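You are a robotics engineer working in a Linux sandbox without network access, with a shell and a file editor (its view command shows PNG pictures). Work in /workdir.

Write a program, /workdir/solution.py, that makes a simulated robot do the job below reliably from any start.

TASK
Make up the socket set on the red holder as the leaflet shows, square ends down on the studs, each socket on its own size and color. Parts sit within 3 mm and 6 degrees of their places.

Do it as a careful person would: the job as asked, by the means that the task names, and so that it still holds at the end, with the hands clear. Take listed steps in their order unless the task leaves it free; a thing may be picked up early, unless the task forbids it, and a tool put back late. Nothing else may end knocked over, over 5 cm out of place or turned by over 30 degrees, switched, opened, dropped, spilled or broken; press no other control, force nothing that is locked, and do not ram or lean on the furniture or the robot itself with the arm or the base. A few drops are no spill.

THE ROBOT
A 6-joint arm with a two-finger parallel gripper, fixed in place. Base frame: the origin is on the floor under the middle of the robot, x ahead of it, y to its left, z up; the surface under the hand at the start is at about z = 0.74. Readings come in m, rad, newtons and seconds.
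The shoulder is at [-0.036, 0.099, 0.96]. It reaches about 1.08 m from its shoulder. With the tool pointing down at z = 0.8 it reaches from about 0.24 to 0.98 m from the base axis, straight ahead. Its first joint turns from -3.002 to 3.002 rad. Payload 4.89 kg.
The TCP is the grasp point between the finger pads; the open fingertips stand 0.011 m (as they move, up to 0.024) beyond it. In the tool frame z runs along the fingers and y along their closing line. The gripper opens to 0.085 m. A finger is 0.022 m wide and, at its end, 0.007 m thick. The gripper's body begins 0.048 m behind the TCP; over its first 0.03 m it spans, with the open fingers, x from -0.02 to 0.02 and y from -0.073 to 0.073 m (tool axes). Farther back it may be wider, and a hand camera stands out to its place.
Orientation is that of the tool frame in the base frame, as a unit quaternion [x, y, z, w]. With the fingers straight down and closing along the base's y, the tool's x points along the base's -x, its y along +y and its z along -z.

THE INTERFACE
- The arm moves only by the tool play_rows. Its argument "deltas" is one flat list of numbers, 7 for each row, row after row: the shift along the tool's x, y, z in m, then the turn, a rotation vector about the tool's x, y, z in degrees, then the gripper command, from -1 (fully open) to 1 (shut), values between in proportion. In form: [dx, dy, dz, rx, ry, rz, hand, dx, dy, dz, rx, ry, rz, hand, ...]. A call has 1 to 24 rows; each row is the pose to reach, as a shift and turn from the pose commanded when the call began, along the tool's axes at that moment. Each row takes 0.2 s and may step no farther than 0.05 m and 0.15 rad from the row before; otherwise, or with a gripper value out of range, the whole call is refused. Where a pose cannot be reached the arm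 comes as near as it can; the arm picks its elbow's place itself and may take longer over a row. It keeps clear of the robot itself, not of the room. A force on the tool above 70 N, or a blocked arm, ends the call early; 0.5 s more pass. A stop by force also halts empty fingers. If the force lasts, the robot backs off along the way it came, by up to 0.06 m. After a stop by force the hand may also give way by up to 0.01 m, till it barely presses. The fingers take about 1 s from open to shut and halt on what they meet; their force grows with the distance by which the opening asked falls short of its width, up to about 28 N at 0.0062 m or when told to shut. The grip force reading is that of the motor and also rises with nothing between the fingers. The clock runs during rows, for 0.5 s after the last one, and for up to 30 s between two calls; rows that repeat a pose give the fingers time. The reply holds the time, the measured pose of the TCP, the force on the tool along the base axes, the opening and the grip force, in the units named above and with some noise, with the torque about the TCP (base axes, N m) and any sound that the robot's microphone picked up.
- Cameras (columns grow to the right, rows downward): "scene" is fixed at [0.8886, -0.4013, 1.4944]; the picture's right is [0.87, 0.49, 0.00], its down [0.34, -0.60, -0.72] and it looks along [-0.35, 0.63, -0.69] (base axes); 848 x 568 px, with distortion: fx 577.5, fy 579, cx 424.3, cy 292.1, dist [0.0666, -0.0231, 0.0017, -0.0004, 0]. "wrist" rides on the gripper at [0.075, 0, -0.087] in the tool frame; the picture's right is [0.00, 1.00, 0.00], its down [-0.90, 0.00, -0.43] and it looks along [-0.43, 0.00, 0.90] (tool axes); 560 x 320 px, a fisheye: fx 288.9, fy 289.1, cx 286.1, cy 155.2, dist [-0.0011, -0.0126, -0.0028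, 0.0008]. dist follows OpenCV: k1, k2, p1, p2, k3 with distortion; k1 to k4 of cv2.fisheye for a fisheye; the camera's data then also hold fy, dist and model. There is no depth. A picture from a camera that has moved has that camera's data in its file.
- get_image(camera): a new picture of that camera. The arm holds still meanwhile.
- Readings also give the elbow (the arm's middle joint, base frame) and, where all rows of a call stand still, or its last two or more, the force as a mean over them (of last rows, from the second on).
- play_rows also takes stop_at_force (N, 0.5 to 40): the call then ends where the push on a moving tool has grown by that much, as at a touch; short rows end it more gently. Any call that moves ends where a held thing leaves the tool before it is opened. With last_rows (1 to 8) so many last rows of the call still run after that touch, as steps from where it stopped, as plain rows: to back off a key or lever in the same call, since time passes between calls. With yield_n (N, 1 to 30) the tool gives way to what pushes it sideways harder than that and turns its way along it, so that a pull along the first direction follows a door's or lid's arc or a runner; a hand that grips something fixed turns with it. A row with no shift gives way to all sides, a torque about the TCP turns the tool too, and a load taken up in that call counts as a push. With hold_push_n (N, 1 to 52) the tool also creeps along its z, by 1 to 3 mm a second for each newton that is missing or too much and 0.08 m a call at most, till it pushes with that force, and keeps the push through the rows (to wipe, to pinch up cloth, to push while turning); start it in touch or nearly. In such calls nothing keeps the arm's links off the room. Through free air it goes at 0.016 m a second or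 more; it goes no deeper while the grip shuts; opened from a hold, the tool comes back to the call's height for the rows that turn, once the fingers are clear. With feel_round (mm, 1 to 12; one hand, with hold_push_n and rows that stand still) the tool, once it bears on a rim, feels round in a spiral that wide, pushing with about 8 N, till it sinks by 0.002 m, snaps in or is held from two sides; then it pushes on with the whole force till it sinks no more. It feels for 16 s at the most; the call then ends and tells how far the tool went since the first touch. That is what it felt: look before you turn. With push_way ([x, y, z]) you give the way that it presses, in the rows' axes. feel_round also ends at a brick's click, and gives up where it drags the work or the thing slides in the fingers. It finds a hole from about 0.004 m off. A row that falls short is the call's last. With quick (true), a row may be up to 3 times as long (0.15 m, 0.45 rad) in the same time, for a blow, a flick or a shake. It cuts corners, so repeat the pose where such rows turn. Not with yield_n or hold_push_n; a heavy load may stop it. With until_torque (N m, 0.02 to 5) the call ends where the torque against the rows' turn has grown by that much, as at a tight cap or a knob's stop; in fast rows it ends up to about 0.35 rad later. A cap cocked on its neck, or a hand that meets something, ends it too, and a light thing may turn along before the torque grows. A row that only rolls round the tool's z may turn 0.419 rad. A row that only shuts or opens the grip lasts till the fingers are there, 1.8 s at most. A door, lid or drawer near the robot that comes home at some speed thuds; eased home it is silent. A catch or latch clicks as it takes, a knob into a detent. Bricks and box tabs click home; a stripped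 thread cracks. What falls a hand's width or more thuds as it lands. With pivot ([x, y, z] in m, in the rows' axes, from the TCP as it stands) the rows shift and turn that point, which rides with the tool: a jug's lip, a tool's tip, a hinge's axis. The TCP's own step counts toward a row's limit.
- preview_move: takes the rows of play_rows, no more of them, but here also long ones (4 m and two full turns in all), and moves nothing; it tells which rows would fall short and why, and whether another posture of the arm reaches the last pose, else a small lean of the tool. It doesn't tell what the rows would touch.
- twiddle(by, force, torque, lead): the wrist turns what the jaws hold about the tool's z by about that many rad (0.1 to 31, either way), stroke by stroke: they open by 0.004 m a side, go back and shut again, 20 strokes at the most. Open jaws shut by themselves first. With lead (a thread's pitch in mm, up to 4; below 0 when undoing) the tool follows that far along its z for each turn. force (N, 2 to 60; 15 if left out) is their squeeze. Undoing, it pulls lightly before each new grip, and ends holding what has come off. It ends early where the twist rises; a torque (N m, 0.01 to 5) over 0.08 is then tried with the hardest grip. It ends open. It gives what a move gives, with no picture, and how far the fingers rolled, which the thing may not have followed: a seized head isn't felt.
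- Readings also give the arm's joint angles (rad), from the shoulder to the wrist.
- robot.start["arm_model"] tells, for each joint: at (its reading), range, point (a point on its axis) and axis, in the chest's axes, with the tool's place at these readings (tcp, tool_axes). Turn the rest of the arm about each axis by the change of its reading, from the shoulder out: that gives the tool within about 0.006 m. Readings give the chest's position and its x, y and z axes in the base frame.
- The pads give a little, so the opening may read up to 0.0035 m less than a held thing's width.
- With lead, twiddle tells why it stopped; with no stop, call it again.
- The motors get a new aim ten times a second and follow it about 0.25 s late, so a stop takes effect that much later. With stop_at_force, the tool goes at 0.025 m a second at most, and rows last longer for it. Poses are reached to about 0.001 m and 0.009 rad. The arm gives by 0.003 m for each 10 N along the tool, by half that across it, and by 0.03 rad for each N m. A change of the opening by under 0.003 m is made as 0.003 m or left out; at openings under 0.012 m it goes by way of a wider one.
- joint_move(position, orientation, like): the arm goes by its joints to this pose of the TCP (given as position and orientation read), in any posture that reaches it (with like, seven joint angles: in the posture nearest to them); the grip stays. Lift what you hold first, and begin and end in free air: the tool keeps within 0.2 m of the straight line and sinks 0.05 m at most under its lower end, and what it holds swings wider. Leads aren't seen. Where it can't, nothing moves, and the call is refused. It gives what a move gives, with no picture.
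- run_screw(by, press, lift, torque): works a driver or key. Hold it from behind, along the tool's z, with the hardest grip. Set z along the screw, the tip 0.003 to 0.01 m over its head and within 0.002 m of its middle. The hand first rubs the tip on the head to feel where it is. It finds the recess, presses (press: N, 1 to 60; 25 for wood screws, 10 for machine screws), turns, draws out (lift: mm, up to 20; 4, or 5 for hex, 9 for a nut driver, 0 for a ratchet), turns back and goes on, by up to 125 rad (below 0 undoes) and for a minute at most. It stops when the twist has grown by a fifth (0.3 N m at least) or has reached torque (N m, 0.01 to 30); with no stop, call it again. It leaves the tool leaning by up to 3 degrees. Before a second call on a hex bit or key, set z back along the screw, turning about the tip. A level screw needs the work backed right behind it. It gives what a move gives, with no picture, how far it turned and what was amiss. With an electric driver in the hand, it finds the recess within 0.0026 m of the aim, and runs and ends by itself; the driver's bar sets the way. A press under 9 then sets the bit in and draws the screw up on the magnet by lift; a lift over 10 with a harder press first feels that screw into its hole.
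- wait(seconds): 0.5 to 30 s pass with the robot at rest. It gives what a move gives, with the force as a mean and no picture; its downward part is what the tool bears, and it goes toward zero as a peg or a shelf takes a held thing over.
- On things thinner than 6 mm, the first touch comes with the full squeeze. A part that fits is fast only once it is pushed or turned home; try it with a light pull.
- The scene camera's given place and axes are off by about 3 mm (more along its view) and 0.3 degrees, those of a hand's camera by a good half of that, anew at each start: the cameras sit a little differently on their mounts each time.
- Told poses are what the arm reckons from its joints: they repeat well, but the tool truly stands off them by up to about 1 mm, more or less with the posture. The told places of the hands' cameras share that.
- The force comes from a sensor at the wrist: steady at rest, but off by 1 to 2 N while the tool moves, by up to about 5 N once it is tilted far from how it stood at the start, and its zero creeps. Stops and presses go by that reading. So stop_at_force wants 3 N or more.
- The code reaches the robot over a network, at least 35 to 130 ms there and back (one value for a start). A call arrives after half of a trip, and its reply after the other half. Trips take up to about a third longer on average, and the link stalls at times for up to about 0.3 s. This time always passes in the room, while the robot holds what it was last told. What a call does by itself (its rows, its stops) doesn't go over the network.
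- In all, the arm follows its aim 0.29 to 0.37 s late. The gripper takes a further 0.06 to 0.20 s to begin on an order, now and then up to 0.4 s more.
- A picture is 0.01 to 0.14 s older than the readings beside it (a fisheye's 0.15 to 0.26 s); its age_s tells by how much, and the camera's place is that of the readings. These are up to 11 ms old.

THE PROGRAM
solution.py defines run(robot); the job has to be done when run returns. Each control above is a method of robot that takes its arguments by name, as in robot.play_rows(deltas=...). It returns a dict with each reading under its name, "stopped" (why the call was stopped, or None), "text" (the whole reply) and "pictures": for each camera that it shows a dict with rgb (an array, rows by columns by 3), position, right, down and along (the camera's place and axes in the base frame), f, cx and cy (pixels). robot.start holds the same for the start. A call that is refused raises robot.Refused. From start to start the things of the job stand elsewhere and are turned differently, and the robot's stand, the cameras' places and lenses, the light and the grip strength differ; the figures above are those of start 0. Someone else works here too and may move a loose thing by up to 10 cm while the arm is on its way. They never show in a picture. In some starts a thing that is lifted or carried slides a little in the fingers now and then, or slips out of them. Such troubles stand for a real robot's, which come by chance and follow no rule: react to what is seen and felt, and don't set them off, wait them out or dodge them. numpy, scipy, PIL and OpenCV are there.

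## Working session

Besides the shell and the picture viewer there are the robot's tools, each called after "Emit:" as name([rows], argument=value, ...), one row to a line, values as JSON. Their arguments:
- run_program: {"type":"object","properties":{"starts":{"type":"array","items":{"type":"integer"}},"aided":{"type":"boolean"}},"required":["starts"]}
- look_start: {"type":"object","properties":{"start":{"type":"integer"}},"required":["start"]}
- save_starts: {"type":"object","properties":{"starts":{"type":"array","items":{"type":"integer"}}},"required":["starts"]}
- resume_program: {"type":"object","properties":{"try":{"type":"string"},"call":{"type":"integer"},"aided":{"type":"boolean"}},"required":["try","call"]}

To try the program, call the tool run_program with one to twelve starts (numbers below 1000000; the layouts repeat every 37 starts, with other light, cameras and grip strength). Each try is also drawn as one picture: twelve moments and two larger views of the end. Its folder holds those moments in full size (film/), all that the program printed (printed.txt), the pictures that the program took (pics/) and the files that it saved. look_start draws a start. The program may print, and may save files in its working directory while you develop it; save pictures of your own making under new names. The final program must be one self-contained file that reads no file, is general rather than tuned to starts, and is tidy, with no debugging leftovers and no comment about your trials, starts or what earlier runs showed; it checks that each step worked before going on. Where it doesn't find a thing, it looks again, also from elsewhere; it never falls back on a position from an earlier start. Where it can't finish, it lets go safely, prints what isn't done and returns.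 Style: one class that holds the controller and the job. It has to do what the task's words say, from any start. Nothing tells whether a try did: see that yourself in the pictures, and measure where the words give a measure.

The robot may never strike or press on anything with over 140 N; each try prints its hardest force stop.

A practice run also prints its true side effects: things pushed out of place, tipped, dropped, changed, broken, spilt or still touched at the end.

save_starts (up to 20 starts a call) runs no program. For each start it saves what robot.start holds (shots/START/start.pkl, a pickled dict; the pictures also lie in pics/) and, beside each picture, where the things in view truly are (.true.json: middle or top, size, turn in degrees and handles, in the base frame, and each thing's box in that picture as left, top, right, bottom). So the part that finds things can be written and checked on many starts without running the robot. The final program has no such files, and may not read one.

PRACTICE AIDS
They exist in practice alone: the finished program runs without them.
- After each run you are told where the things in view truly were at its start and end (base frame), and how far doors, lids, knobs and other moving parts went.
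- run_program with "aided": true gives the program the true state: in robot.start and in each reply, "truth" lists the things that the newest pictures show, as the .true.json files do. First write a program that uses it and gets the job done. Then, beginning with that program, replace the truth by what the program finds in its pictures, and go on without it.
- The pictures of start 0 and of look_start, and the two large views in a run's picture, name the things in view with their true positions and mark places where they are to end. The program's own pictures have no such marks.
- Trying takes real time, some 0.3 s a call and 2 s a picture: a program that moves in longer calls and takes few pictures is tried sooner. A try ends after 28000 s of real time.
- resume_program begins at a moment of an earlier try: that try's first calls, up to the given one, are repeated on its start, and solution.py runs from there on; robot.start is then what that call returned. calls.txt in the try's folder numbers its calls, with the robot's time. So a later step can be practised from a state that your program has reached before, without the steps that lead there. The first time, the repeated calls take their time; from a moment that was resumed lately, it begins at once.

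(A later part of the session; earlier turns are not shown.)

```bash
cd /workdir && ls && wc -l src/*.py && cat src/00_head.py src/10_body.py
```

```text
__pycache__
ba.pkl
ba.py
ba2.py
ba3.py
build.py
core.py
data.py
dev.py
devjob.py
geo.py
m1.py
m2.py
m3.py
mont.py
ortho.py
pics
runs
shots
side.py
solution.py
src
start0
t_col.py
t_fit.py
t_holder.py
t_look.py
v
  138 src/00_head.py
   91 src/10_body.py
  208 src/20_motion.py
   67 src/30_views.py
  176 src/40_holder.py
  153 src/45_score.py
   21 src/50_parts.py
  199 src/70_handle.py
   44 src/80_job.py
 1097 total
"""Makes up the socket set on the red holder, in the order that the leaflet gives.

Lengths are in metres and angles in radians. A tool pose is (x, y, z, yaw, tilt): the fingers
always close along a level line, yaw is the way the hand camera looks and tilt leans the
fingers that way.
"""
from types import SimpleNamespace as Record

import cv2
import numpy as np
from scipy.optimize import least_squares, linear_sum_assignment
from scipy.spatial.transform import Rotation

MM = 0.001
DEG = np.pi / 180
UP = np.array([0.0, 0.0, 1.0])

# The robot.
FULL_OPENING = 0.0852
CAMERA_AT = np.array([0.075, 0.0, -0.087])
CAMERA_LEAN = 25.4 * DEG
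TABLE = 0.74
CARRY_HEIGHT = TABLE + 0.105
FINGER_GAP = 6 * MM
LEAST_ROOM = 2.5 * MM

# The holder, in its own axes: x towards the large sizes, y towards the deep row, z from the table.
PLATE = np.array([185, 100, 10.5]) * MM
STUD_X = np.array([-152.0, -114.1, -74.8, -33.8, 9.4, 55.55, 105.55, 157.95]) * MM
DISC_RADII = np.array([13.7, 14.2, 15.2, 16.0, 17.2, 19.1, 21.2, 13.7]) * MM
DEEP_ROW, SHORT_ROW = 64 * MM, -8 * MM
SEAT, STUD_TOP = 12 * MM, 25.5 * MM
BOSS = np.array([-110, -72, 22.5]) * MM
CRADLE = np.array([88, -72, 39]) * MM
NUMERALS = np.array([(x, row + y * MM, PLATE[2]) for row in (DEEP_ROW, SHORT_ROW) for x, y in zip(
    np.array([-151.41, -113.75, -75.14, -33.39, 8.78, 55.6, 104.93]) * MM,
    (-29.15, -29.03, -28.58, -29.02, -29.3, -29.15, -28.64))])

# The sockets, from the smallest to the largest.
COLOURS = ("red", "orange", "yellow", "green", "blue", "purple", "white")
HUES = (2, 20, 47, 130, 228, 271, None)
RADII = np.array([11.2, 11.8, 12.6, 13.6, 14.8, 16.6, 18.6]) * MM
BORES = np.array([13, 15, 17, 19, 21, 24, 27]) * MM
BAND = np.array([10.5, 2.0]) * MM

# The ratchet, from its drive square along the handle: (from, to, radius) and its point of balance.
RATCHET_HANDLE = np.array([(15, 42, 9), (42, 124, 6.8), (124, 229, 9.3)]) * MM
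RATCHET_BALANCE = 82 * MM

# The leaflet: its lean, and its dark red pictures as (left, right, bottom, top) on the board.
LEAFLET_LEAN = 30 * DEG
LEAFLET_SIZE = (0.43, 0.30)
LEAFLET_PANELS = np.array([(62, 200, 27, 103), (-75, 30, 38, 85), (-192, -118, 170, 197)]) * MM


def unit(vectors):
    return vectors / (np.linalg.norm(vectors, axis=-1, keepdims=True) + 1e-12)


def wrap(angle, period=2 * np.pi):
    return (angle + period / 2) % period - period / 2


def heading(angle):
    """Level unit vectors for angles about the upright."""
    return np.stack([np.cos(angle), np.sin(angle), np.zeros(np.shape(angle))], -1)


def spun(angle):
    """The matrix of a turn about the upright."""
    return np.stack([heading(angle), heading(angle + np.pi / 2), UP], -1)


def to_world(frame, points):
    """Points given in a frame (x, y, z, yaw), in base axes."""
    return np.asarray(points) @ spun(frame[3]).T + frame[:3]


def to_local(frame, points):
    return (np.asarray(points) - frame[:3]) @ spun(frame[3])


def tool_axes(yaw, tilt):
    """The tool's axes as matrix columns, for one pose or many."""
    yaw, tilt = np.broadcast_arrays(yaw, tilt)
    ahead, cos, sin = heading(yaw), np.cos(tilt)[..., None], np.sin(tilt)[..., None]
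    return np.stack([-ahead * cos - UP * sin, heading(yaw + np.pi / 2), ahead * sin - UP * cos], -1)


def lattice(xs, ys, z=0.0):
    """Points on a level grid, rows along y and columns along x."""
    x, y = np.meshgrid(xs, ys)
    return np.stack([x, y, np.full(x.shape, z)], -1)


def span(half, step):
    """Evenly spaced values from -half to half, zero among them."""
    count = int(round(half / step))
    return np.arange(-count, count + 1) * step


def project(view, points):
    """The pixels at which a view shows points."""
    local = (np.asarray(points) - view.position) @ view.axes.T
    x, y, z, k = local[..., 0], local[..., 1], local[..., 2], view.dist
    if view.fisheye:
        off = np.hypot(x, y) + 1e-12
        angle = np.minimum(np.arctan2(off, z), 1.4)
        a2 = angle * angle
        scale = angle * (1 + a2 * (k[0] + a2 * (k[1] + a2 * (k[2] + a2 * k[3])))) / off
        u, v = x * scale, y * scale
    else:
        x, y = x / np.maximum(z, 1e-3), y / np.maximum(z, 1e-3)
        r2 = np.minimum(x * x + y * y, 1.5)
        scale = 1 + r2 * (k[0] + r2 * (k[1] + r2 * k[4]))
        u = x * scale + 2 * k[2] * np.clip(x * y, -1, 1) + k[3] * (r2 + 2 * np.minimum(x * x, 1))
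        v = y * scale + 2 * k[3] * np.clip(x * y, -1, 1) + k[2] * (r2 + 2 * np.minimum(y * y, 1))
    return np.stack([view.focal[0] * u + view.centre[0], view.focal[1] * v + view.centre[1]], -1)


def sample(image, pixels):
    """An image's values at pixels, zero beyond its border."""
    flat = np.asarray(pixels, np.float32).reshape(-1, 2)
    padded = np.zeros((-(-len(flat) // 1024) * 1024, 2), np.float32)
    padded[:len(flat)] = flat
    values = cv2.remap(image, padded.reshape(-1, 1024, 2), None, cv2.INTER_LINEAR)
    return values.reshape((-1,) + image.shape[2:])[:len(flat)].reshape(pixels.shape[:-1] + image.shape[2:])


def correlation(a, b, weight):
    """The weighted correlation of a and b along their last axis."""
    total = weight.sum(-1, keepdims=True) + 1e-9
    a = a - (a * weight).sum(-1, keepdims=True) / total
    b = b - (b * weight).sum(-1, keepdims=True) / total
    return (a * b * weight).sum(-1) / np.sqrt((a * a * weight).sum(-1) * (b * b * weight).sum(-1) + 1e-9)


BORE_RISE, BORE_GAIN, BORE_ADD = 0, 1.08, 0.0003


def fingertip(opening):
    """How far the fingertips stand beyond the TCP."""
    return np.sqrt(0.0575 ** 2 - (opening / 2 - 0.0057) ** 2) - 0.033


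def finger_links(opening):
    """The links of both fingers, each as (half its width, its outline in the tool's y and z)."""
    y, z = opening / 2 / MM, fingertip(opening) / MM
    links = [(11, [(y, z - 37.5), (y, z), (y + 7.5, z), (y + 7.5, z - 37.5)]),
             (11, [(y + 7.5, z - 10), (y + 14, z - 14), (y + 14, z - 37.5)]),
             (13.5, [(y + 14, z - 32), (y + 31.5, z - 46), (y + 31.5, z - 57), (y + 1, z - 46)]),
             (13.5, [(y + 31.5, z - 52), (68, -68), (66, -92), (y + 17, z - 52)]),
             (20, [(y + 12, z - 39), (y + 1, z - 41), (7, -78), (21, -82)])]
    return [(half * MM, np.array(outline) * MM * (side, 1)) for half, outline in links for side in (-1, 1)]


def hand_balls(opening):
    """Points on the fingers and balls round the rest of the hand, as (x, y, z, radius) in tool axes."""
    balls = [(0, 0, -0.108, 0.041), (0, 0, -0.15, 0.046), (0.085, 0, -0.1, 0.026), (0.055, 0, -0.125, 0.02),
             (-0.047, 0, -0.09, 0.024), (-0.047, 0, -0.117, 0.024)]
    for half, outline in finger_links(opening):
        for start, end in zip(outline[:-1], outline[1:]):
            steps = np.linspace(0, 1, 2 + int(np.linalg.norm(end - start) / 0.009))
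            balls += [(x, *(start + (end - start) * s), 0) for s in steps for x in np.linspace(-half, half, 4)]
    return np.array(balls)


def new_part(name, kind, size, profile, hold, seat):
    """A part: its round sections (bottom, top, radius), where it is held and where it belongs.

    hold is (the height of the grip's middle, how far the fingertips pass it, the width there).
    """
    profile = np.array(profile) * MM
    return Record(name=name, kind=kind, size=size, profile=profile, radius=profile[:, 2].max(),
                  height=profile[:, 1].max(), grip_height=hold[0] * MM, grip_depth=hold[1] * MM,
                  width=hold[2] * MM, seat=np.array(seat), foot=None, axis=UP, yaw=None, seated=False)


def make_parts():
    """The set's parts in the order of the leaflet's steps."""
    parts = []
    for kind, height, hold, row in (("deep", 78, (58, 18), DEEP_ROW), ("short", 38, (27, 11), SHORT_ROW)):
        for size, radius in enumerate(RADII / MM):
            parts.append(new_part(f"{COLOURS[size]} {kind} socket", kind, size, [(0, height, radius)],
                                  (*hold, 2 * radius), (STUD_X[size], row, SEAT)))
    parts.append(new_part("adapter", "adapter", None, [(0, 25, 11.5), (25, 38, 6)],
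                          (16, 8, 23), (STUD_X[7], SHORT_ROW, SEAT)))
    parts.append(new_part("extension", "extension", None, [(0, 24, 11.5), (24, 76, 7.5)],
                          (50, 13, 14), (STUD_X[7], DEEP_ROW, SEAT)))
    parts.append(new_part("ratchet", "ratchet", None, [(0, 17, 7), (17, 36, 20)],
                          (27, 9, 16), (*BOSS[:2], BOSS[2] - 14 * MM)))
    return parts


def rods(part):
    """A part's solid as cylinders (middle, axis, half length, radius) in base axes."""
    solid = [(part.foot + part.axis * (low + high) / 2, part.axis, (high - low) / 2, radius)
             for low, high, radius in part.profile]
    if part.kind == "ratchet":
        along = heading(part.yaw)
        solid += [(part.foot + UP * part.grip_height + along * (near + far) / 2, along, (far - near) / 2, radius)
                  for near, far, radius in RATCHET_HANDLE]
    return solid


def rod_distance(points, rod):
    middle, axis, half, radius = rod
    offset = points - middle
    along = offset @ axis
    across = np.sqrt(np.maximum((offset * offset).sum(-1) - along * along, 0)) - radius
    along = np.abs(along) - half
    return np.hypot(np.maximum(along, 0), np.maximum(across, 0)) + np.minimum(np.maximum(along, across), 0)


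def box_distance(points, box):
    middle, axes, half = box
    beyond = np.abs((points - middle) @ axes) - half
    return np.linalg.norm(np.maximum(beyond, 0), axis=-1) + np.minimum(beyond.max(-1), 0)


def leaflet_axes(frame):
    """The board's axes as matrix columns: to the right, up the board and out of its face."""
    right, back = heading(frame[3]), heading(frame[3] + np.pi / 2)
    slant = back * np.sin(LEAFLET_LEAN) + UP * np.cos(LEAFLET_LEAN)
    return np.stack([right, slant, np.cross(right, slant)], -1)


class Trouble(Exception):
    """A step did not work out."""
```

```bash
cd /workdir && cat src/20_motion.py src/30_views.py
```

```text
class SocketSet:
    """The controller and the job."""

    def __init__(self, robot):
        self.robot = robot
        self.reply = robot.start
        self.shoulder = np.add(robot.start["chest position"], robot.start["arm_model"]["point"][0])
        self.opening = FULL_OPENING
        self.mount = np.zeros(6)
        self.parts = make_parts()
        self.holder = self.leaflet = self.rest = self.held = None
        self.take_measured_pose()

    # ---- The arm ----

    def measured(self):
        """The tool's position and axes as last read."""
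        return np.array(self.reply["position"]), Rotation.from_quat(self.reply["orientation"]).as_matrix()

    def measured_pose(self):
        position, axes = self.measured()
        yaw = np.arctan2(-axes[0, 1], axes[1, 1])
        return np.r_[position, yaw, np.arctan2(axes[:, 2] @ heading(yaw), -axes[2, 2])]

    def take_measured_pose(self):
        self.commanded = self.measured()
        self.pose = self.unwound(self.measured_pose())

    def unwound(self, pose):
        """The same pose with its yaw in the turn that the last joint can reach."""
        bearing = self.posture(pose).bearing
        return np.r_[pose[:3], bearing + wrap(pose[3] - bearing), pose[4]]

    def posture(self, poses):
        """Whether the arm reaches poses, and the balls (x, y, z, radius) round its wrist and forearm there."""
        axes = tool_axes(poses[..., 3], poses[..., 4])
        wrist = poses[..., :3] - 0.242 * axes[..., 2]
        offset = wrist - self.shoulder
        level = np.hypot(offset[..., 0], offset[..., 1])
        bearing = np.arctan2(offset[..., 1], offset[..., 0]) - np.arcsin(0.134 / np.maximum(level, 0.134))
        side = heading(bearing + np.pi / 2)
        link = np.cross(side, axes[..., 2])
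        bent, link = np.linalg.norm(link, axis=-1), unit(link)
        roll = np.arctan2((np.cross(link, axes[..., 0]) * axes[..., 2]).sum(-1), (link * axes[..., 0]).sum(-1))
        middle = wrist + 0.1 * link
        first = middle - 0.127 * side
        out = first - self.shoulder - 0.007 * side
        stretch = np.linalg.norm(out, axis=-1)
        cos = np.clip((stretch ** 2 + 0.392 ** 2 - 0.425 ** 2) / (2 * 0.392 * stretch), -1, 1)[..., None]
        forearm = np.cross(unit(out), side) * np.sqrt(1 - cos ** 2) - unit(out) * cos
        centres = [wrist + axes[..., 2] * 0.045, wrist, wrist - axes[..., 2] * 0.03, wrist + link * 0.05, middle,
                   middle + link * 0.03, middle - side * 0.06, first - side * 0.03]
        centres = np.stack(centres + [first + forearm * length for length in (0, 0.06, 0.12, 0.18)], -2)
        reached = (stretch < 0.809) & (stretch > 0.24) & (level > 0.24) & (bent > 0.45) & (np.abs(roll) < 2.93)
        return Record(reached=reached, bearing=bearing, stretch=stretch,
                      balls=np.concatenate([centres, np.full(centres.shape[:-1] + (1,), 0.05)], -1))

    def play(self, poses, pressing=False, **options):
        """Plays poses as rows. Afterwards the commanded pose is brought back in line with the readings."""
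        position, axes = self.commanded
        deltas = []
        for pose in poses:
            turn = Rotation.from_matrix(axes.T @ tool_axes(pose[3], pose[4])).as_rotvec(degrees=True)
            deltas += [*(pose[:3] - position) @ axes, *turn, 1 - 2 * self.opening / FULL_OPENING]
        self.reply = self.robot.play_rows(deltas=[float(value) for value in deltas], **options)
        self.pose = np.array(poses[-1])
        self.commanded = self.pose[:3], tool_axes(self.pose[3], self.pose[4])
        position, axes = self.measured()
        shift = np.linalg.norm(position - self.commanded[0])
        turn = Rotation.from_matrix(axes.T @ self.commanded[1]).magnitude()
        if self.reply["stopped"] or not pressing and (shift > 0.9 * MM or turn > 0.6 * DEG):
            self.take_measured_pose()
        return self.reply["stopped"]

    def glide(self, *goals, speed=0.22):
        """Moves through free air along straight lines, easing into and out of each."""
        calls, start = [[]], self.pose
        for goal in goals:
            change = goal - start
            length = max(np.linalg.norm(change[:3]) / (0.2 * speed), np.hypot(*change[3:]) / 0.13)
            if length > 0.002:
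                count = int(length) + 3
                pace = np.minimum(np.minimum(np.arange(1, count + 1), np.arange(count, 0, -1)), 3) / 3
                pace = pace if pace.sum() >= length else np.ones(count)
                rows = [start + change * share for share in np.cumsum(pace) / pace.sum()]
                if len(calls[-1]) + len(rows) > 22 and calls[-1]:
                    calls.append([])
                calls[-1] += rows
            start = goal
        calls[-1] += [goals[-1]] * 2
        for rows in calls:
            for first in range(0, len(rows), 24):
                if self.play(rows[first:first + 24]):
                    raise Trouble(f"a move was stopped: {self.reply['stopped']}")
        if np.linalg.norm(self.measured()[0] - goals[-1][:3]) > 0.01:
            raise Trouble("the arm fell short of a pose")

    def creep(self, goal, force=None):
        """Moves slowly where the hand or its load may touch something. Tells whether it got through."""
        change = goal - self.pose
        count = int(min(max(np.linalg.norm(change[:3]) / 0.004, np.hypot(*change[3:]) / (2 * DEG)), 20)) + 1
        rows = [self.pose + change * share for share in np.arange(1, count + 1) / count] + [goal] * 3
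        return not self.play(rows, pressing=True, **({"stop_at_force": force} if force else {}))

    def set_fingers(self, opening):
        self.opening = opening
        self.play([self.pose] * 2, pressing=True)

    # ---- Keeping clear ----

    def solids(self, without=()):
        """What stands on the table, as cylinders and boxes."""
        cylinders = [rod for part in self.parts if part.foot is not None
                     and not any(part is other for other in without) for rod in rods(part)]
        boxes = []
        if self.leaflet is not None:
            axes, (width, slant) = leaflet_axes(self.leaflet), LEAFLET_SIZE
            boxes.append((self.leaflet[:3] + axes @ (0, slant / 2, -0.015), axes,
                          np.array([width / 2 + 0.006, slant / 2 + 0.008, 0.02])))
            boxes.append((to_world(self.leaflet, (0, 0.13, 0.04)), spun(self.leaflet[3]), (0.17, 0.07, 0.04)))
        if self.rest is not None:
            boxes.append((to_world(self.rest, (0.127, 0, 0.005)), spun(self.rest[3]), (0.079, 0.018, 0.005)))
            boxes += [(to_world(self.rest, (x, 0, 0.013)), spun(self.rest[3]), (0.008, 0.018, 0.013))
                      for x in (0.057, 0.199)]
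        if self.holder is not None:
            axes = spun(self.holder[3])
            boxes.append((to_world(self.holder, (0, 0, 0)), axes, PLATE))
            boxes.append((to_world(self.holder, (*CRADLE[:2], 0)), axes, (0.008, 0.016, CRADLE[2])))
            cylinders.append((to_world(self.holder, (*BOSS[:2], 0)), UP, BOSS[2], 0.015))
            cylinders += [(to_world(self.holder, (x, y, 0)), UP, STUD_TOP, 0.008)
                          for x in STUD_X for y in (DEEP_ROW, SHORT_ROW)]
        return cylinders, boxes

    def gaps(self, points, without=(), within=0.06):
        """The distance from points to the nearest solid on the table, counted up to a limit."""
        flat = points.reshape(-1, 3)
        gap = np.full(len(flat), float(within))
        cylinders, boxes = self.solids(without)
        for solid, distance, top, size in (
                [(rod, rod_distance, abs(rod[1][2]) * rod[2] + np.hypot(*rod[1][:2]) * rod[3], np.hypot(*rod[2:]))
                 for rod in cylinders]
                + [(box, box_distance, np.abs(box[1][2]) @ box[2], np.linalg.norm(box[2])) for box in boxes]):
            near = np.flatnonzero((flat[:, 2] < solid[0][2] + top + within)
                                  & (np.abs(flat[:, 0] - solid[0][0]) < size + within)
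                                  & (np.abs(flat[:, 1] - solid[0][1]) < size + within))
            gap[near] = np.minimum(gap[near], distance(flat[near], solid))
        return gap.reshape(points.shape[:-1])

    def clearance(self, poses, opening=None, without=(), load=None):
        """The room that hand, wrist and load have at each pose; -1 where the arm does not reach."""
        poses = np.asarray(poses, float)
        arm = self.posture(poses)
        room = np.full(poses.shape[:-1], -1.0)
        near = poses[arm.reached]
        hand = hand_balls(self.opening if opening is None else opening)
        hand = hand if load is None else np.vstack([hand, load])
        points = near[:, None, :3] + hand[:, :3] @ tool_axes(near[:, 3], near[:, 4]).transpose(0, 2, 1)
        wrist = arm.balls[arm.reached]
        room[arm.reached] = np.minimum.reduce([
            (self.gaps(points[:, :6], without, 0.09) - hand[:6, 3]).min(-1, initial=1) - 0.004,
            (self.gaps(points[:, 6:], without, 0.04) - hand[6:, 3]).min(-1, initial=1),
            (self.gaps(wrist[..., :3], without, 0.1) - wrist[..., 3]).min(-1, initial=1) - 0.008,
            (points[..., 2] - hand[:, 3]).min(-1, initial=1) - TABLE + 0.002,
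            (wrist[..., 2] - wrist[..., 3]).min(-1, initial=1) - TABLE - 0.008])
        return room

    def line_clearance(self, start, goal, **more):
        change = goal - start
        count = int(max(np.linalg.norm(change[:3]) / 0.015, np.abs(change[3:]).max() / (8 * DEG))) + 2
        return self.clearance(start + change * np.linspace(0, 1, count)[:, None], **more)

    def load_balls(self):
        """Balls round the held part, in tool axes."""
        hold = self.held
        upright = tool_axes(0.0, hold.tilt)
        model = Record(**{**vars(hold.part), "foot": upright @ hold.foot, "axis": UP, "yaw": hold.spin})
        return np.array([(*(middle + axis * along) @ upright, radius) for middle, axis, half, radius in rods(model)
                         for along in np.linspace(-1, 1, 2 + int(half / 0.006)) * max(half - radius / 2, 0)])

    def travel(self, goal):
        """Goes to a pose above the things on the table by the lowest way that is clear."""
        goal, start = self.unwound(np.asarray(goal, float)), self.pose
        more = {"load": self.load_balls()} if self.held else {}
        ends = self.clearance([start, goal], **more)
        need = min(0.012, ends.min() - 0.001) if ends.min() > 0.002 else 0.012
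        if self.line_clearance(start, goal, **more).min() >= need:
            return self.glide(goal)
        ways = []
        for rise in (0, 0.03, 0.06, 0.1, 0.15, 0.2, 0.26):
            for pull in (0, 0.05, 0.1, 0.17, 0.25):
                height = max(start[2], goal[2]) + rise
                for lift_first in (True, False)[:1 + bool(pull)]:
                    ways.append((rise + pull / 2 + 0.01 * lift_first, height, pull, lift_first))
        for _, height, pull, lift_first in sorted(ways):
            way = []
            for pose in (start, goal):
                inward = unit(np.r_[self.shoulder[:2] - pose[:2], 0, 0, 0])
                above = np.r_[pose[:2], height, pose[3:]]
                way.append([above] * (lift_first and bool(pull)) + [above + inward * pull])
            way = [start] + way[0] + way[1][::-1] + [goal]
            room = [self.line_clearance(a, b, **more) for a, b in zip(way[:-1], way[1:])]
            if ends[0] < need:
                room[0] = room[0][np.argmax(room[0] >= need):] if room[0].max() >= need else room[0]
            if min(line.min() for line in room) >= need:
                return self.glide(*way[1:])
        raise Trouble("there is no clear way for the arm")

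    # ---- Pictures ----

    def look(self, camera="wrist"):
        return self.view_of(self.robot.get_image(camera=camera)["pictures"][camera], camera == "wrist")

    def view_of(self, picture, on_hand):
        """A picture with its camera and a mask of what neither the robot nor the lens's rim hides."""
        rgb = np.asarray(picture["rgb"], np.float32)
        view = Record(rgb=rgb, grey=rgb.mean(-1), fisheye=picture.get("model") == "fisheye", on_hand=on_hand,
                      focal=(picture["f"], picture.get("fy", picture["f"])), centre=(picture["cx"], picture["cy"]),
                      dist=picture.get("dist", np.zeros(5)), told=(np.array(picture["position"], float), np.array(
                          [picture["right"], picture["down"], picture["along"]], float)))
        self.place_camera(view, self.mount if on_hand else np.zeros(6))
        view.tool = position, axes = self.measured()
        free = np.zeros(view.grey.shape, np.uint8)
        free[2:-2, 2:-2] = 1
        if on_hand:
            rows, columns = np.indices(free.shape)
            free[np.hypot(columns - view.centre[0], rows - view.centre[1]) > 1.04 * view.focal[0]] = 0
            for half, outline in finger_links(self.reply["gripper_width"]):
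                corners = position + np.array([(x, *yz) for x in (-half, half) for yz in outline]) @ axes.T
                hull = cv2.convexHull(np.round(project(view, corners)).astype(np.int32))
                cv2.fillConvexPoly(free, hull, 0)
                cv2.polylines(free, [hull], True, 0, 7)
        else:
            wrist, elbow = self.posture(self.measured_pose()).balls[:, :3], np.array(self.reply["elbow"])
            shares = np.linspace(0, 1, 12)[:, None]
            for point in np.vstack([wrist, position - axes[:, 2] * (0.02 + 0.2 * shares),
                                    elbow + (wrist[8] - elbow) * shares]):
                radius = 0.08 * view.focal[0] / max((point - view.position) @ view.axes[2], 0.1)
                cv2.circle(free, tuple(int(value) for value in project(view, point)), int(radius), 0, -1)
        view.free = free.astype(np.float32)
        return view

    @staticmethod
    def place_camera(view, mount):
        """Sets a view's camera off its told place by a shift and a turn in its own axes."""
        position, axes = view.told
        view.position = position + mount[:3] @ axes
        view.axes = Rotation.from_rotvec(mount[3:]).as_matrix().T @ axes

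    @staticmethod
    def viewpoints(target, yaw, tilt, distance):
        """Tool poses from which the hand camera looks straight at a point."""
        yaw, tilt, distance = (value.ravel() for value in np.broadcast_arrays(yaw, tilt, distance))
        sight = tool_axes(yaw, tilt + CAMERA_LEAN)[..., 2]
        position = target - sight * distance[:, None] - tool_axes(yaw, tilt) @ CAMERA_AT
        return np.column_stack([position, yaw, tilt])

    def look_at(self, target, yaw, distance, tilt=12 * DEG, part=None, unlike=(), floor=0.1):
        """Takes a picture of a point from a clear place as near as may be to the one asked for."""
        turn, lean, farther = np.meshgrid(span(180, 10)[1:] * DEG, np.array([-12, 0, 12, 24]) * DEG,
                                          (0, 0.02, 0.045, 0.08, 0.13))
        poses = self.viewpoints(target, yaw + turn, tilt + lean, distance + farther)
        cost = (np.abs(turn) / (40 * DEG) + np.abs(lean) / (15 * DEG) + farther / 0.03).ravel()
        for other in unlike:
            cost += np.maximum(80 * DEG - np.abs(wrap(poses[:, 3] - other)), 0) / (8 * DEG)
        cameras = poses[:, :3] + tool_axes(poses[:, 3], poses[:, 4]) @ CAMERA_AT
        sight = target + (cameras - target)[:, None] * np.linspace(0.12, 1, 25)[:, None]
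        cost += 6 * np.clip(1 - self.gaps(sight, [part], 0.02).min(-1) / 0.015, 0, 2)
        usable = np.flatnonzero(self.posture(poses).reached & (poses[:, 2] > TABLE + floor))
        for index in usable[np.argsort(cost[usable])][:120]:
            if self.clearance(poses[index:index + 1])[0] > 0.015:
                self.travel(poses[index])
                return self.look()
        raise Trouble("there is no place to look from")
```

```bash
cd /workdir && cat src/40_holder.py src/45_score.py src/50_parts.py
```

```text
    # ---- The holder and the leaflet ----

    @staticmethod
    def redness(view):
        rgb = cv2.GaussianBlur(view.rgb, (0, 0), 0.8)
        return np.clip(((rgb[..., 0] - rgb[..., 1:].max(-1)) / (rgb.sum(-1) + 25) - 0.1) / 0.15, 0, 1)

    @staticmethod
    def holder_pattern(points, blur):
        """How red the holder and its surroundings are at points in its axes."""
        inside = (PLATE[:2] - np.abs(points[..., :2])).min(-1)
        marks = [(x, y, radius) for x, radius in zip(STUD_X, [0.008, 0.008, *DISC_RADII[2:]])
                 for y in (DEEP_ROW, SHORT_ROW)]
        marks += [(*BOSS[:2], 0.015), (*CRADLE[:2], 0.012)] + [(x, y, 0.004) for x, y, _ in NUMERALS]
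        for x, y, radius in marks:
            inside = np.minimum(inside, np.hypot(points[..., 0] - x, points[..., 1] - y) - radius)
        return np.clip(0.5 + inside / blur, 0, 1).astype(np.float32)

    def match_holder(self, views, centre, reach, yaws, step):
        """The holder's best fitting frame within reach of a point, and how well it fits (up to 1)."""
        ground = lattice(span(reach + 0.24, step), span(reach + 0.24, step), TABLE + PLATE[2]) + (*centre[:2], 0)
        red = seen = 0
        for view in views:
            pixels = project(view, ground)
            weight = sample(view.free, pixels)
            red, seen = red + sample(self.redness(view), pixels) * weight, seen + weight
        red, seen = red / np.maximum(seen, 1), np.minimum(seen, 1)
        patch, best = lattice(span(0.24, step), span(0.24, step)), (-1, None)
        for yaw in yaws:
            local = patch @ spun(yaw)
            window = (np.abs(local[..., :2]) < PLATE[:2] + 0.025).all(-1).astype(np.float32)
            pattern = self.holder_pattern(local, 2 * step) * window
            n, r, rr, p, pp, rp = (cv2.matchTemplate(image, kernel, cv2.TM_CCORR) for image, kernel in (
                (seen, window), (red, window), (red * red, window), (seen, pattern), (seen, pattern ** 2),
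                (red, pattern)))
            n = np.maximum(n, 0.4 * window.sum())
            score = (rp - r * p / n) / np.sqrt(np.maximum((rr - r * r / n) * (pp - p * p / n), 0) + 0.002 * n * n)
            score *= np.minimum(n / (0.7 * window.sum()), 1)
            row, column = np.unravel_index(score.argmax(), score.shape)
            if score.max() > best[0]:
                best = score.max(), np.r_[ground[row + len(patch) // 2, column + len(patch) // 2, :2], TABLE, yaw]
        return best[1], best[0]

    def search_holder(self, views, centre, reach):
        """Finds the holder, turned any way, to a few millimetres. Gives None where it is not in view."""
        frame, _ = self.match_holder(views, centre, reach, np.arange(0, 360, 6) * DEG, 0.005)
        yaws = frame[3] + np.r_[span(5, 1), 180 + span(5, 1)] * DEG
        frame, score = self.match_holder(views, frame, 0.03, yaws, 0.002)
        return frame if score > 0.55 else None

    def find_numerals(self, view, frame):
        """The holder's white numerals that a view shows clear on red: their indices and pixels."""
        patch = lattice(span(0.0115, 0.00025), np.arange(-28, 27) * 0.00025)
        indices, pixels = [], []
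        for index, numeral in enumerate(NUMERALS):
            middle = numeral
            if sample(view.free, project(view, to_world(frame, middle + patch[::6, ::6]))).min() < 1:
                continue
            for _ in range(4):
                rgb = sample(view.rgb, project(view, to_world(frame, middle + patch)))
                low, high = np.percentile(rgb[..., 1], (30, 95))
                ink = np.clip((rgb[..., 1] - low) / (high - low + 1e-6) - 0.2, 0, 1) + 1e-9
                middle = middle + np.tensordot(ink, patch, 2) / ink.sum()
            border = np.concatenate([rgb[0], rgb[-1], rgb[:, 0], rgb[:, -1]])
            red = (border[:, 0] > 1.6 * border[:, 1] + 4).mean()
            if red > 0.96 and high > 2 * low + 10 and np.linalg.norm(middle - numeral) < 0.006:
                indices.append(index)
                pixels.append(project(view, to_world(frame, middle)))
        return indices, np.reshape(pixels, (-1, 2))

    def fit_holder(self, views):
        """Brings the holder's frame up to date from its numerals. Tells whether enough of them agreed."""
        frame = self.holder
        for _ in range(2):
            found = [(view, *self.find_numerals(view, frame)) for view in views]
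            if sum(len(indices) for _, indices, _ in found) < 2:
                return False

            def misses(change):
                moved = frame + (change[0], change[1], 0, change[2])
                return np.concatenate([(project(view, to_world(moved, NUMERALS[indices])) - pixels).ravel()
                                       for view, indices, pixels in found])

            change = least_squares(lambda x: np.r_[misses(x) / 0.3, x / (0.004, 0.004, 0.02)], np.zeros(3),
                                   loss="soft_l1", x_scale=0.001).x
            errors = np.linalg.norm(misses(change).reshape(-1, 2), axis=1)
            frame = frame + (change[0], change[1], 0, change[2])
        agreeing = (errors < 0.8).sum()
        if agreeing < max(0.6 * len(errors), 2 if np.linalg.norm(frame - self.holder) < 0.004 else 3):
            return False
        self.set_holder(frame)
        return True

    def set_holder(self, frame):
        self.holder = frame
        for part in self.parts:
            if part.seated:
                part.foot = to_world(frame, part.seat)

    def calibrate(self, views):
        """Finds how the hand camera sits on its mount, from the numerals seen from several sides."""
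        found = [(view, *self.find_numerals(view, self.holder)) for view in views]
        if sum(len(indices) >= 3 for _, indices, _ in found) < 3:
            return False

        def misses(values):
            errors = []
            for view, indices, pixels in found:
                self.place_camera(view, values[4:])
                errors.append((project(view, to_world(self.holder + values[:4], NUMERALS[indices])) - pixels).ravel())
            return np.r_[np.concatenate(errors) / 0.25, values[2] / 0.0005, values[4:7] / 0.002, values[7:] / 0.004]

        values = least_squares(misses, np.zeros(10), loss="soft_l1", x_scale=0.001).x
        errors = misses(values)
        self.holder, self.mount = self.holder + values[:4], values[4:]
        return np.median(np.abs(errors)) < 2

    def bench(self):
        """A frame at the holder with x along the bench and y away from the robot."""
        away = (self.holder[:2] - self.shoulder[:2]) @ heading(self.holder[3] + np.pi / 2)[:2] > 0
        return np.r_[self.holder[:2], TABLE, self.holder[3] + (0 if away else np.pi)]

    def find_leaflet(self, views):
        """Finds the leaflet by its dark red pictures on a white board. Tells whether it did."""
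        board = lattice(span(0.2, 0.01), np.arange(0.01, 0.29, 0.01)).reshape(-1, 3)
        inside = np.max([np.min([board[:, 0] - left, right - board[:, 0], board[:, 1] - low, high - board[:, 1]], 0)
                         for left, right, low, high in LEAFLET_PANELS], 0)
        pattern = np.clip(0.5 + inside / 0.012, 0, 1)
        layers = [cv2.GaussianBlur(np.dstack([self.redness(view), view.grey / np.percentile(view.grey, 97),
                                              view.free]), (0, 0), 2) for view in views]

        def scores(frames):
            points = frames[:, None, :3] + board @ np.array([leaflet_axes(frame).T for frame in frames])
            total = weights = 0
            for view, layer in zip(views, layers):
                red, light, free = np.moveaxis(sample(layer, project(view, points)), -1, 0)
                fit = correlation(red, pattern, free) - correlation(light, pattern, free)
                total, weights = total + fit / 2 * free.mean(-1), weights + free.mean(-1)
            return total / np.maximum(weights, 0.8)

        best = to_world(self.bench(), (0, 0.24, 0)).tolist() + [self.bench()[3]]
        for along, across, step, turn in ((0.33, 0.15, 0.015, 18), (0.02, 0.02, 0.004, 6), (0.004, 0.004, 0.002, 1.5)):
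            places = to_world(best, lattice(span(along, step), span(across, step)).reshape(-1, 3))
            frames = [np.column_stack([places, np.full(len(places), best[3] + yaw)])
                      for yaw in span(turn, turn / 3) * DEG]
            fits = np.concatenate([scores(group) for group in frames])
            best = np.vstack(frames)[fits.argmax()]
        if fits.max() > 0.55:
            self.leaflet = best
        return fits.max() > 0.55

    def find_bench(self):
        """Finds the holder and the leaflet, and calibrates the hand camera over the holder."""
        views = [self.view_of(self.robot.start["pictures"]["scene"], False)]
        for bearing in (30, -15, 75, None):
            self.holder = self.search_holder(views, (0.5, 0.2), 0.6)
            if self.holder is not None and self.find_leaflet(views):
                break
            if bearing is None:
                raise Trouble("the holder and the leaflet were not found")
            self.glide(np.r_[self.pose[:2], 1.12, self.pose[3:]], self.unwound(np.r_[
                self.shoulder + heading(bearing * DEG) * 0.5 + UP * 0.16, bearing * DEG, 15 * DEG]))
            views = [view for view in views if view.on_hand] + [self.look(), self.look("scene")]
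        for turn in (0, 45 * DEG):
            bench = self.bench()
            yaws = bench[3] + turn + np.array([0, 90, 180, 270]) * DEG
            views = [self.look_at(to_world(bench, (0, 0, 0.01)), yaw, 0.26, tilt=5 * DEG, floor=0.14)
                     for yaw in sorted(yaws, key=lambda yaw: self.unwound(np.r_[bench[:3], yaw, 0])[3])]
            frame = self.search_holder(views[-2:], self.holder, 0.15)
            if frame is not None:
                self.holder = frame
                if self.calibrate(views):
                    self.find_leaflet(views)
                    return views
        raise Trouble("the holder's numerals could not be made out")

    # ---- How well a part in some pose explains the pictures ----

    def prepare(self, view, without=()):
        """Adds a view's colours relative to the table's, and the depth of the known solids in it."""
        if not hasattr(view, "tones"):
            pixels = project(view, to_world(self.bench(), lattice(span(0.5, 0.01), span(0.2, 0.01))))
            rgb = sample(view.rgb, pixels)[sample(view.free, pixels) > 0.99]
            plain = rgb[(np.ptp(rgb, axis=1) < 0.3 * rgb.mean(1)) & (rgb.mean(1) > 35)]
            table = np.median(plain if len(plain) > 30 else view.rgb[view.free > 0], 0)
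            view.tones = cv2.GaussianBlur(view.rgb / table.astype(np.float32), (0, 0), 0.6)
        view.depth = np.where(view.free > 0, 9, 0).astype(np.float32)
        ring = np.linspace(0, 2 * np.pi, 12, endpoint=False)[:, None]
        shapes = []
        for middle, axis, half, radius in (rod for part in self.parts for rod in (
                rods(part) if part.foot is not None and not any(part is other for other in without) else ())):
            across = unit(np.cross(axis, (0.3, 0.5, 0.1)))
            circle = radius * (across * np.cos(ring) + np.cross(axis, across) * np.sin(ring))
            shapes.append(middle + np.vstack([circle + axis * half, circle - axis * half]))
        if self.leaflet is not None:
            shapes += [self.leaflet[:3] + lattice((left, left + 0.043), np.linspace(0, LEAFLET_SIZE[1], 6)).reshape(-1, 3)
                       @ leaflet_axes(self.leaflet).T for left in np.linspace(-0.5, 0.4, 10) * LEAFLET_SIZE[0]]
        for corners in shapes:
            if (unit(corners - view.position) @ view.axes[2]).min() > 0.2:
                cover = np.full(view.depth.shape, 9, np.float32)
                distance = np.linalg.norm(corners - view.position, axis=1).mean()
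                cv2.fillConvexPoly(cover, cv2.convexHull(np.round(project(view, corners)).astype(np.int32)), distance)
                view.depth = np.minimum(view.depth, cover)
        return view

    @staticmethod
    def darkness(tones):
        return np.clip((0.22 - tones.max(-1)) / 0.1, 0, 1)

    @staticmethod
    def colour_match(tones, size):
        """How much tones look like the band of a size."""
        hue, saturation, value = np.moveaxis(cv2.cvtColor(
            np.float32(tones).reshape(1, -1, 3), cv2.COLOR_RGB2HSV).reshape(tones.shape), -1, 0)
        if HUES[size] is None:
            return np.clip((0.3 - saturation) / 0.12, 0, 1) * np.clip((value - 0.25) / 0.2, 0, 1)
        slack = (7, 7, 12, 30, 16, 16)[size]
        return (np.clip(2 - np.abs(wrap(hue - HUES[size], 360)) / slack, 0, 1)
                * np.clip((saturation - 0.25) / 0.3, 0, 1) * np.clip((value - 0.08) / 0.08, 0, 1))

    def cues(self, part, feet, axes, view, slack):
        """What one view shows of a part at many poses: for each cue, its summed strength and weight."""
        feet, axes = np.float32(feet)[:, None], np.float32(axes)[:, None]
        to_camera = np.float32(view.position) - feet
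        level = (to_camera * axes).sum(-1)
        off_axis = np.linalg.norm(to_camera - level[..., None] * axes, axis=-1) + 1e-9
        toward = (to_camera - level[..., None] * axes) / off_axis[..., None]
        sideways = np.cross(axes, toward)
        distance = np.hypot(off_axis, level - part.height / 2)
        scale = view.focal[0] / distance
        step = np.maximum(slack * scale, 1.1)[..., None]

        def surface(height, radius, angle):
            height, angle = np.broadcast_arrays(np.float32(height) + 0 * level, np.float32(angle) + 0 * level)
            points = feet + axes * height[..., None] + radius * (
                toward * np.cos(angle)[..., None] + sideways * np.sin(angle)[..., None])
            pixels = project(view, points)
            return pixels, np.float32(sample(view.depth, pixels) > distance)

        def edge(height, radius, angle, turning=1, outline=False):
            pixels, seen = surface(height, radius, angle)
            run = np.diff(pixels, axis=1)
            length = np.linalg.norm(run, axis=-1) + 1e-6
            normal = np.stack([-run[..., 1], run[..., 0]], -1) / length[..., None] * np.asarray(turning)[..., None]
            middle = (pixels[:, 1:] + pixels[:, :-1]) / 2 + normal * (np.roll(run, 1, 1) - run)[..., :1] * 0
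            inner, outer = sample(view.tones, middle - normal * step), sample(view.tones, middle + normal * step)
            weight = np.minimum(length, 8) * seen[:, 1:] * seen[:, :-1]
            change = np.abs(outer - inner).max(-1)
            if outline:
                change = np.maximum(outer.max(-1) - inner.max(-1), 0)
            contrast = change / (np.maximum(inner, outer).max(-1) + 0.15)
            return np.array([(contrast / (contrast + soft) * (1 + soft) * weight).sum(1), weight.sum(1)])

        def area(height, radius, angle, measure, size):
            pixels, seen = surface(height, radius, angle)
            return np.array([(measure(sample(view.tones, pixels)) * seen).mean(1), seen.mean(1)]) * size[:, 0]

        def rim(radius):
            return np.arccos(np.minimum(radius / off_axis, 0.99))

        black = part.kind in ("deep", "adapter")
        soft = 0.6 if black else 0.15
        arc, slant = np.linspace(-1, 1, 8), off_axis / distance
        cues = {"left": 0, "right": 0, "ends": 0}
        for low, high, radius in part.profile:
            heights = np.linspace(low + 0.002, high - 0.001, 3 + int((high - low) / 0.014))
            cues["left"] += edge(heights, radius, rim(radius), 1, black)
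            cues["right"] += edge(heights, radius, -rim(radius), -1, black)
        ends = [(0.0005, part.profile[0, 2] - 0.0003, -1), (part.profile[0, 1] - 0.0005, part.profile[0, 2] - 0.0003, 1)]
        if part.kind == "extension":
            ends[1] = (part.height, part.profile[1, 2], 1)
        for height, radius, way in ends:
            facing = (level - height) * way > 0
            angle = np.where(facing, np.pi + arc * (np.pi - rim(radius)), arc * rim(radius))
            cues["ends"] += edge(height, radius, angle, np.where(facing, way, -way) * -1, black)
        wall = np.tile([-0.5, 0, 0.5], 3) * rim(part.radius)
        heights = np.repeat(np.array([0.15, 0.4, 0.65]) * min(part.profile[0, 1], part.height - 0.005), 3)
        if black:
            cues["body"] = area(heights, part.radius, wall, self.darkness, scale * (0.2 + slant))
        else:
            cues["body"] = area(heights, part.radius, wall, lambda tones: np.clip(
                (tones.min(-1) / (tones.max(-1) + 1e-3) - 0.15) / 0.25, 0, 1) * (1 - self.darkness(tones)), scale * slant)
        if part.size is not None:
            cues["band"] = area(part.height - BAND.mean(), part.radius, np.linspace(-0.7, 0.7, 7) * rim(part.radius),
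                                lambda tones: self.colour_match(tones, part.size), (scale * slant) ** 2)
            cues["band edge"] = edge(part.height - BAND[0], part.radius, arc * 0.85 * rim(part.radius)) * slant[:, 0]
            facing = np.clip((level - part.height) / distance - 0.3, 0, 1)
            bore = BORES[part.size] / 2
            cues["bore"] = area(part.height, 0.6 * bore, np.arange(6) * np.pi / 3, self.darkness, facing * scale * 3)
            if not black:
                cues["bore edge"] = edge(part.height + BORE_RISE, bore * BORE_GAIN + BORE_ADD, np.linspace(0, 2 * np.pi, 13), -1, True) * facing[:, 0] * 2
        return cues

    def likeness(self, part, feet, axes, views, slack, detail=False):
        """How well a part at each of many poses explains views, from 0 to 1; slack is the leeway for its edges."""
        feet, axes = np.broadcast_arrays(np.reshape(feet, (-1, 3)), np.reshape(axes, (-1, 3)))
        if len(feet) > 4000:
            return np.concatenate([self.likeness(part, feet[first:first + 4000], axes[first:first + 4000], views, slack)
                                   for first in range(0, len(feet), 4000)])
        totals = {}
        for view in views:
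            for name, cue in self.cues(part, feet, axes, view, slack).items():
                totals[name] = totals.get(name, 0) + cue
        terms = {}
        for name, (strength, weight) in totals.items():
            doubt = 0.15 if name in ("body", "band", "bore") else 4
            terms[name] = (strength + 0.45 * doubt) / (weight + doubt)
        if detail:
            return terms
        return np.exp(np.mean([np.log(0.04 + 0.96 * term) for term in terms.values()], 0))

    def polish(self, part, foot, axis, views, shifts, turns=(), reach=0.005):
        """The best pose near a given one, shifted along and turned about given directions; and its likeness."""
        shifts, turns = np.reshape(shifts, (-1, 3)), np.reshape(turns, (-1, 3))
        count = len(shifts) + len(turns)
        trials = np.random.default_rng(0).normal(size=(12 * count ** 2 + 8, count))
        trials = np.vstack([np.zeros(count), trials, -trials])
        middle, spread = foot + axis * part.height / 2, reach * 0.7
        while True:
            slack = max(spread * 0.8, 0.0009)
            middles = middle + trials[:, :len(shifts)] @ shifts * spread
            axes = unit(axis + np.cross(trials[:, len(shifts):] @ turns, axis) * spread * 2.5 / part.height)
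            scores = self.likeness(part, middles - axes * part.height / 2, axes, views, slack)
            best = np.argsort(-scores)[:max(len(trials) // 12, 3)]
            middle, axis, spread = middles[best].mean(0), unit(axes[best].mean(0)), spread * (0.6 if count < 4 else 0.75)
            if spread < 0.00025:
                foot = middle - axis * part.height / 2
                return foot, axis, self.likeness(part, foot, axis, views, 0.0015)[0]

    # ---- The parts ----

    def survey_views(self):
        """Pictures of the table on both sides of the holder."""
        bench, views = self.bench(), []
        for side in (-1, 1):
            middle = to_world(bench, (side * 0.34, 0.02, 0.02))
            yaws = sorted(self.unwound(np.r_[middle, bench[3] + turn * DEG, 0])[3] for turn in (0, 90, 180, 270))
            for yaw in yaws if abs(yaws[0] - self.pose[3]) < abs(yaws[-1] - self.pose[3]) else yaws[::-1]:
                views.append(self.look_at(middle, yaw, 0.33, tilt=0, floor=0.16))
        return views

    def close_views(self, part):
        """Two close pictures of a part from different sides."""
        self.opening = FULL_OPENING
        target = part.foot + part.axis * part.height * 0.6
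        if part.kind == "ratchet":
            target = target + heading(part.yaw) * 0.06
        first = self.look_at(target, self.pose[3], 0.18, part=part)
        return [first, self.look_at(target, self.pose[3], 0.18, part=part, unlike=[self.pose[3]])]
```

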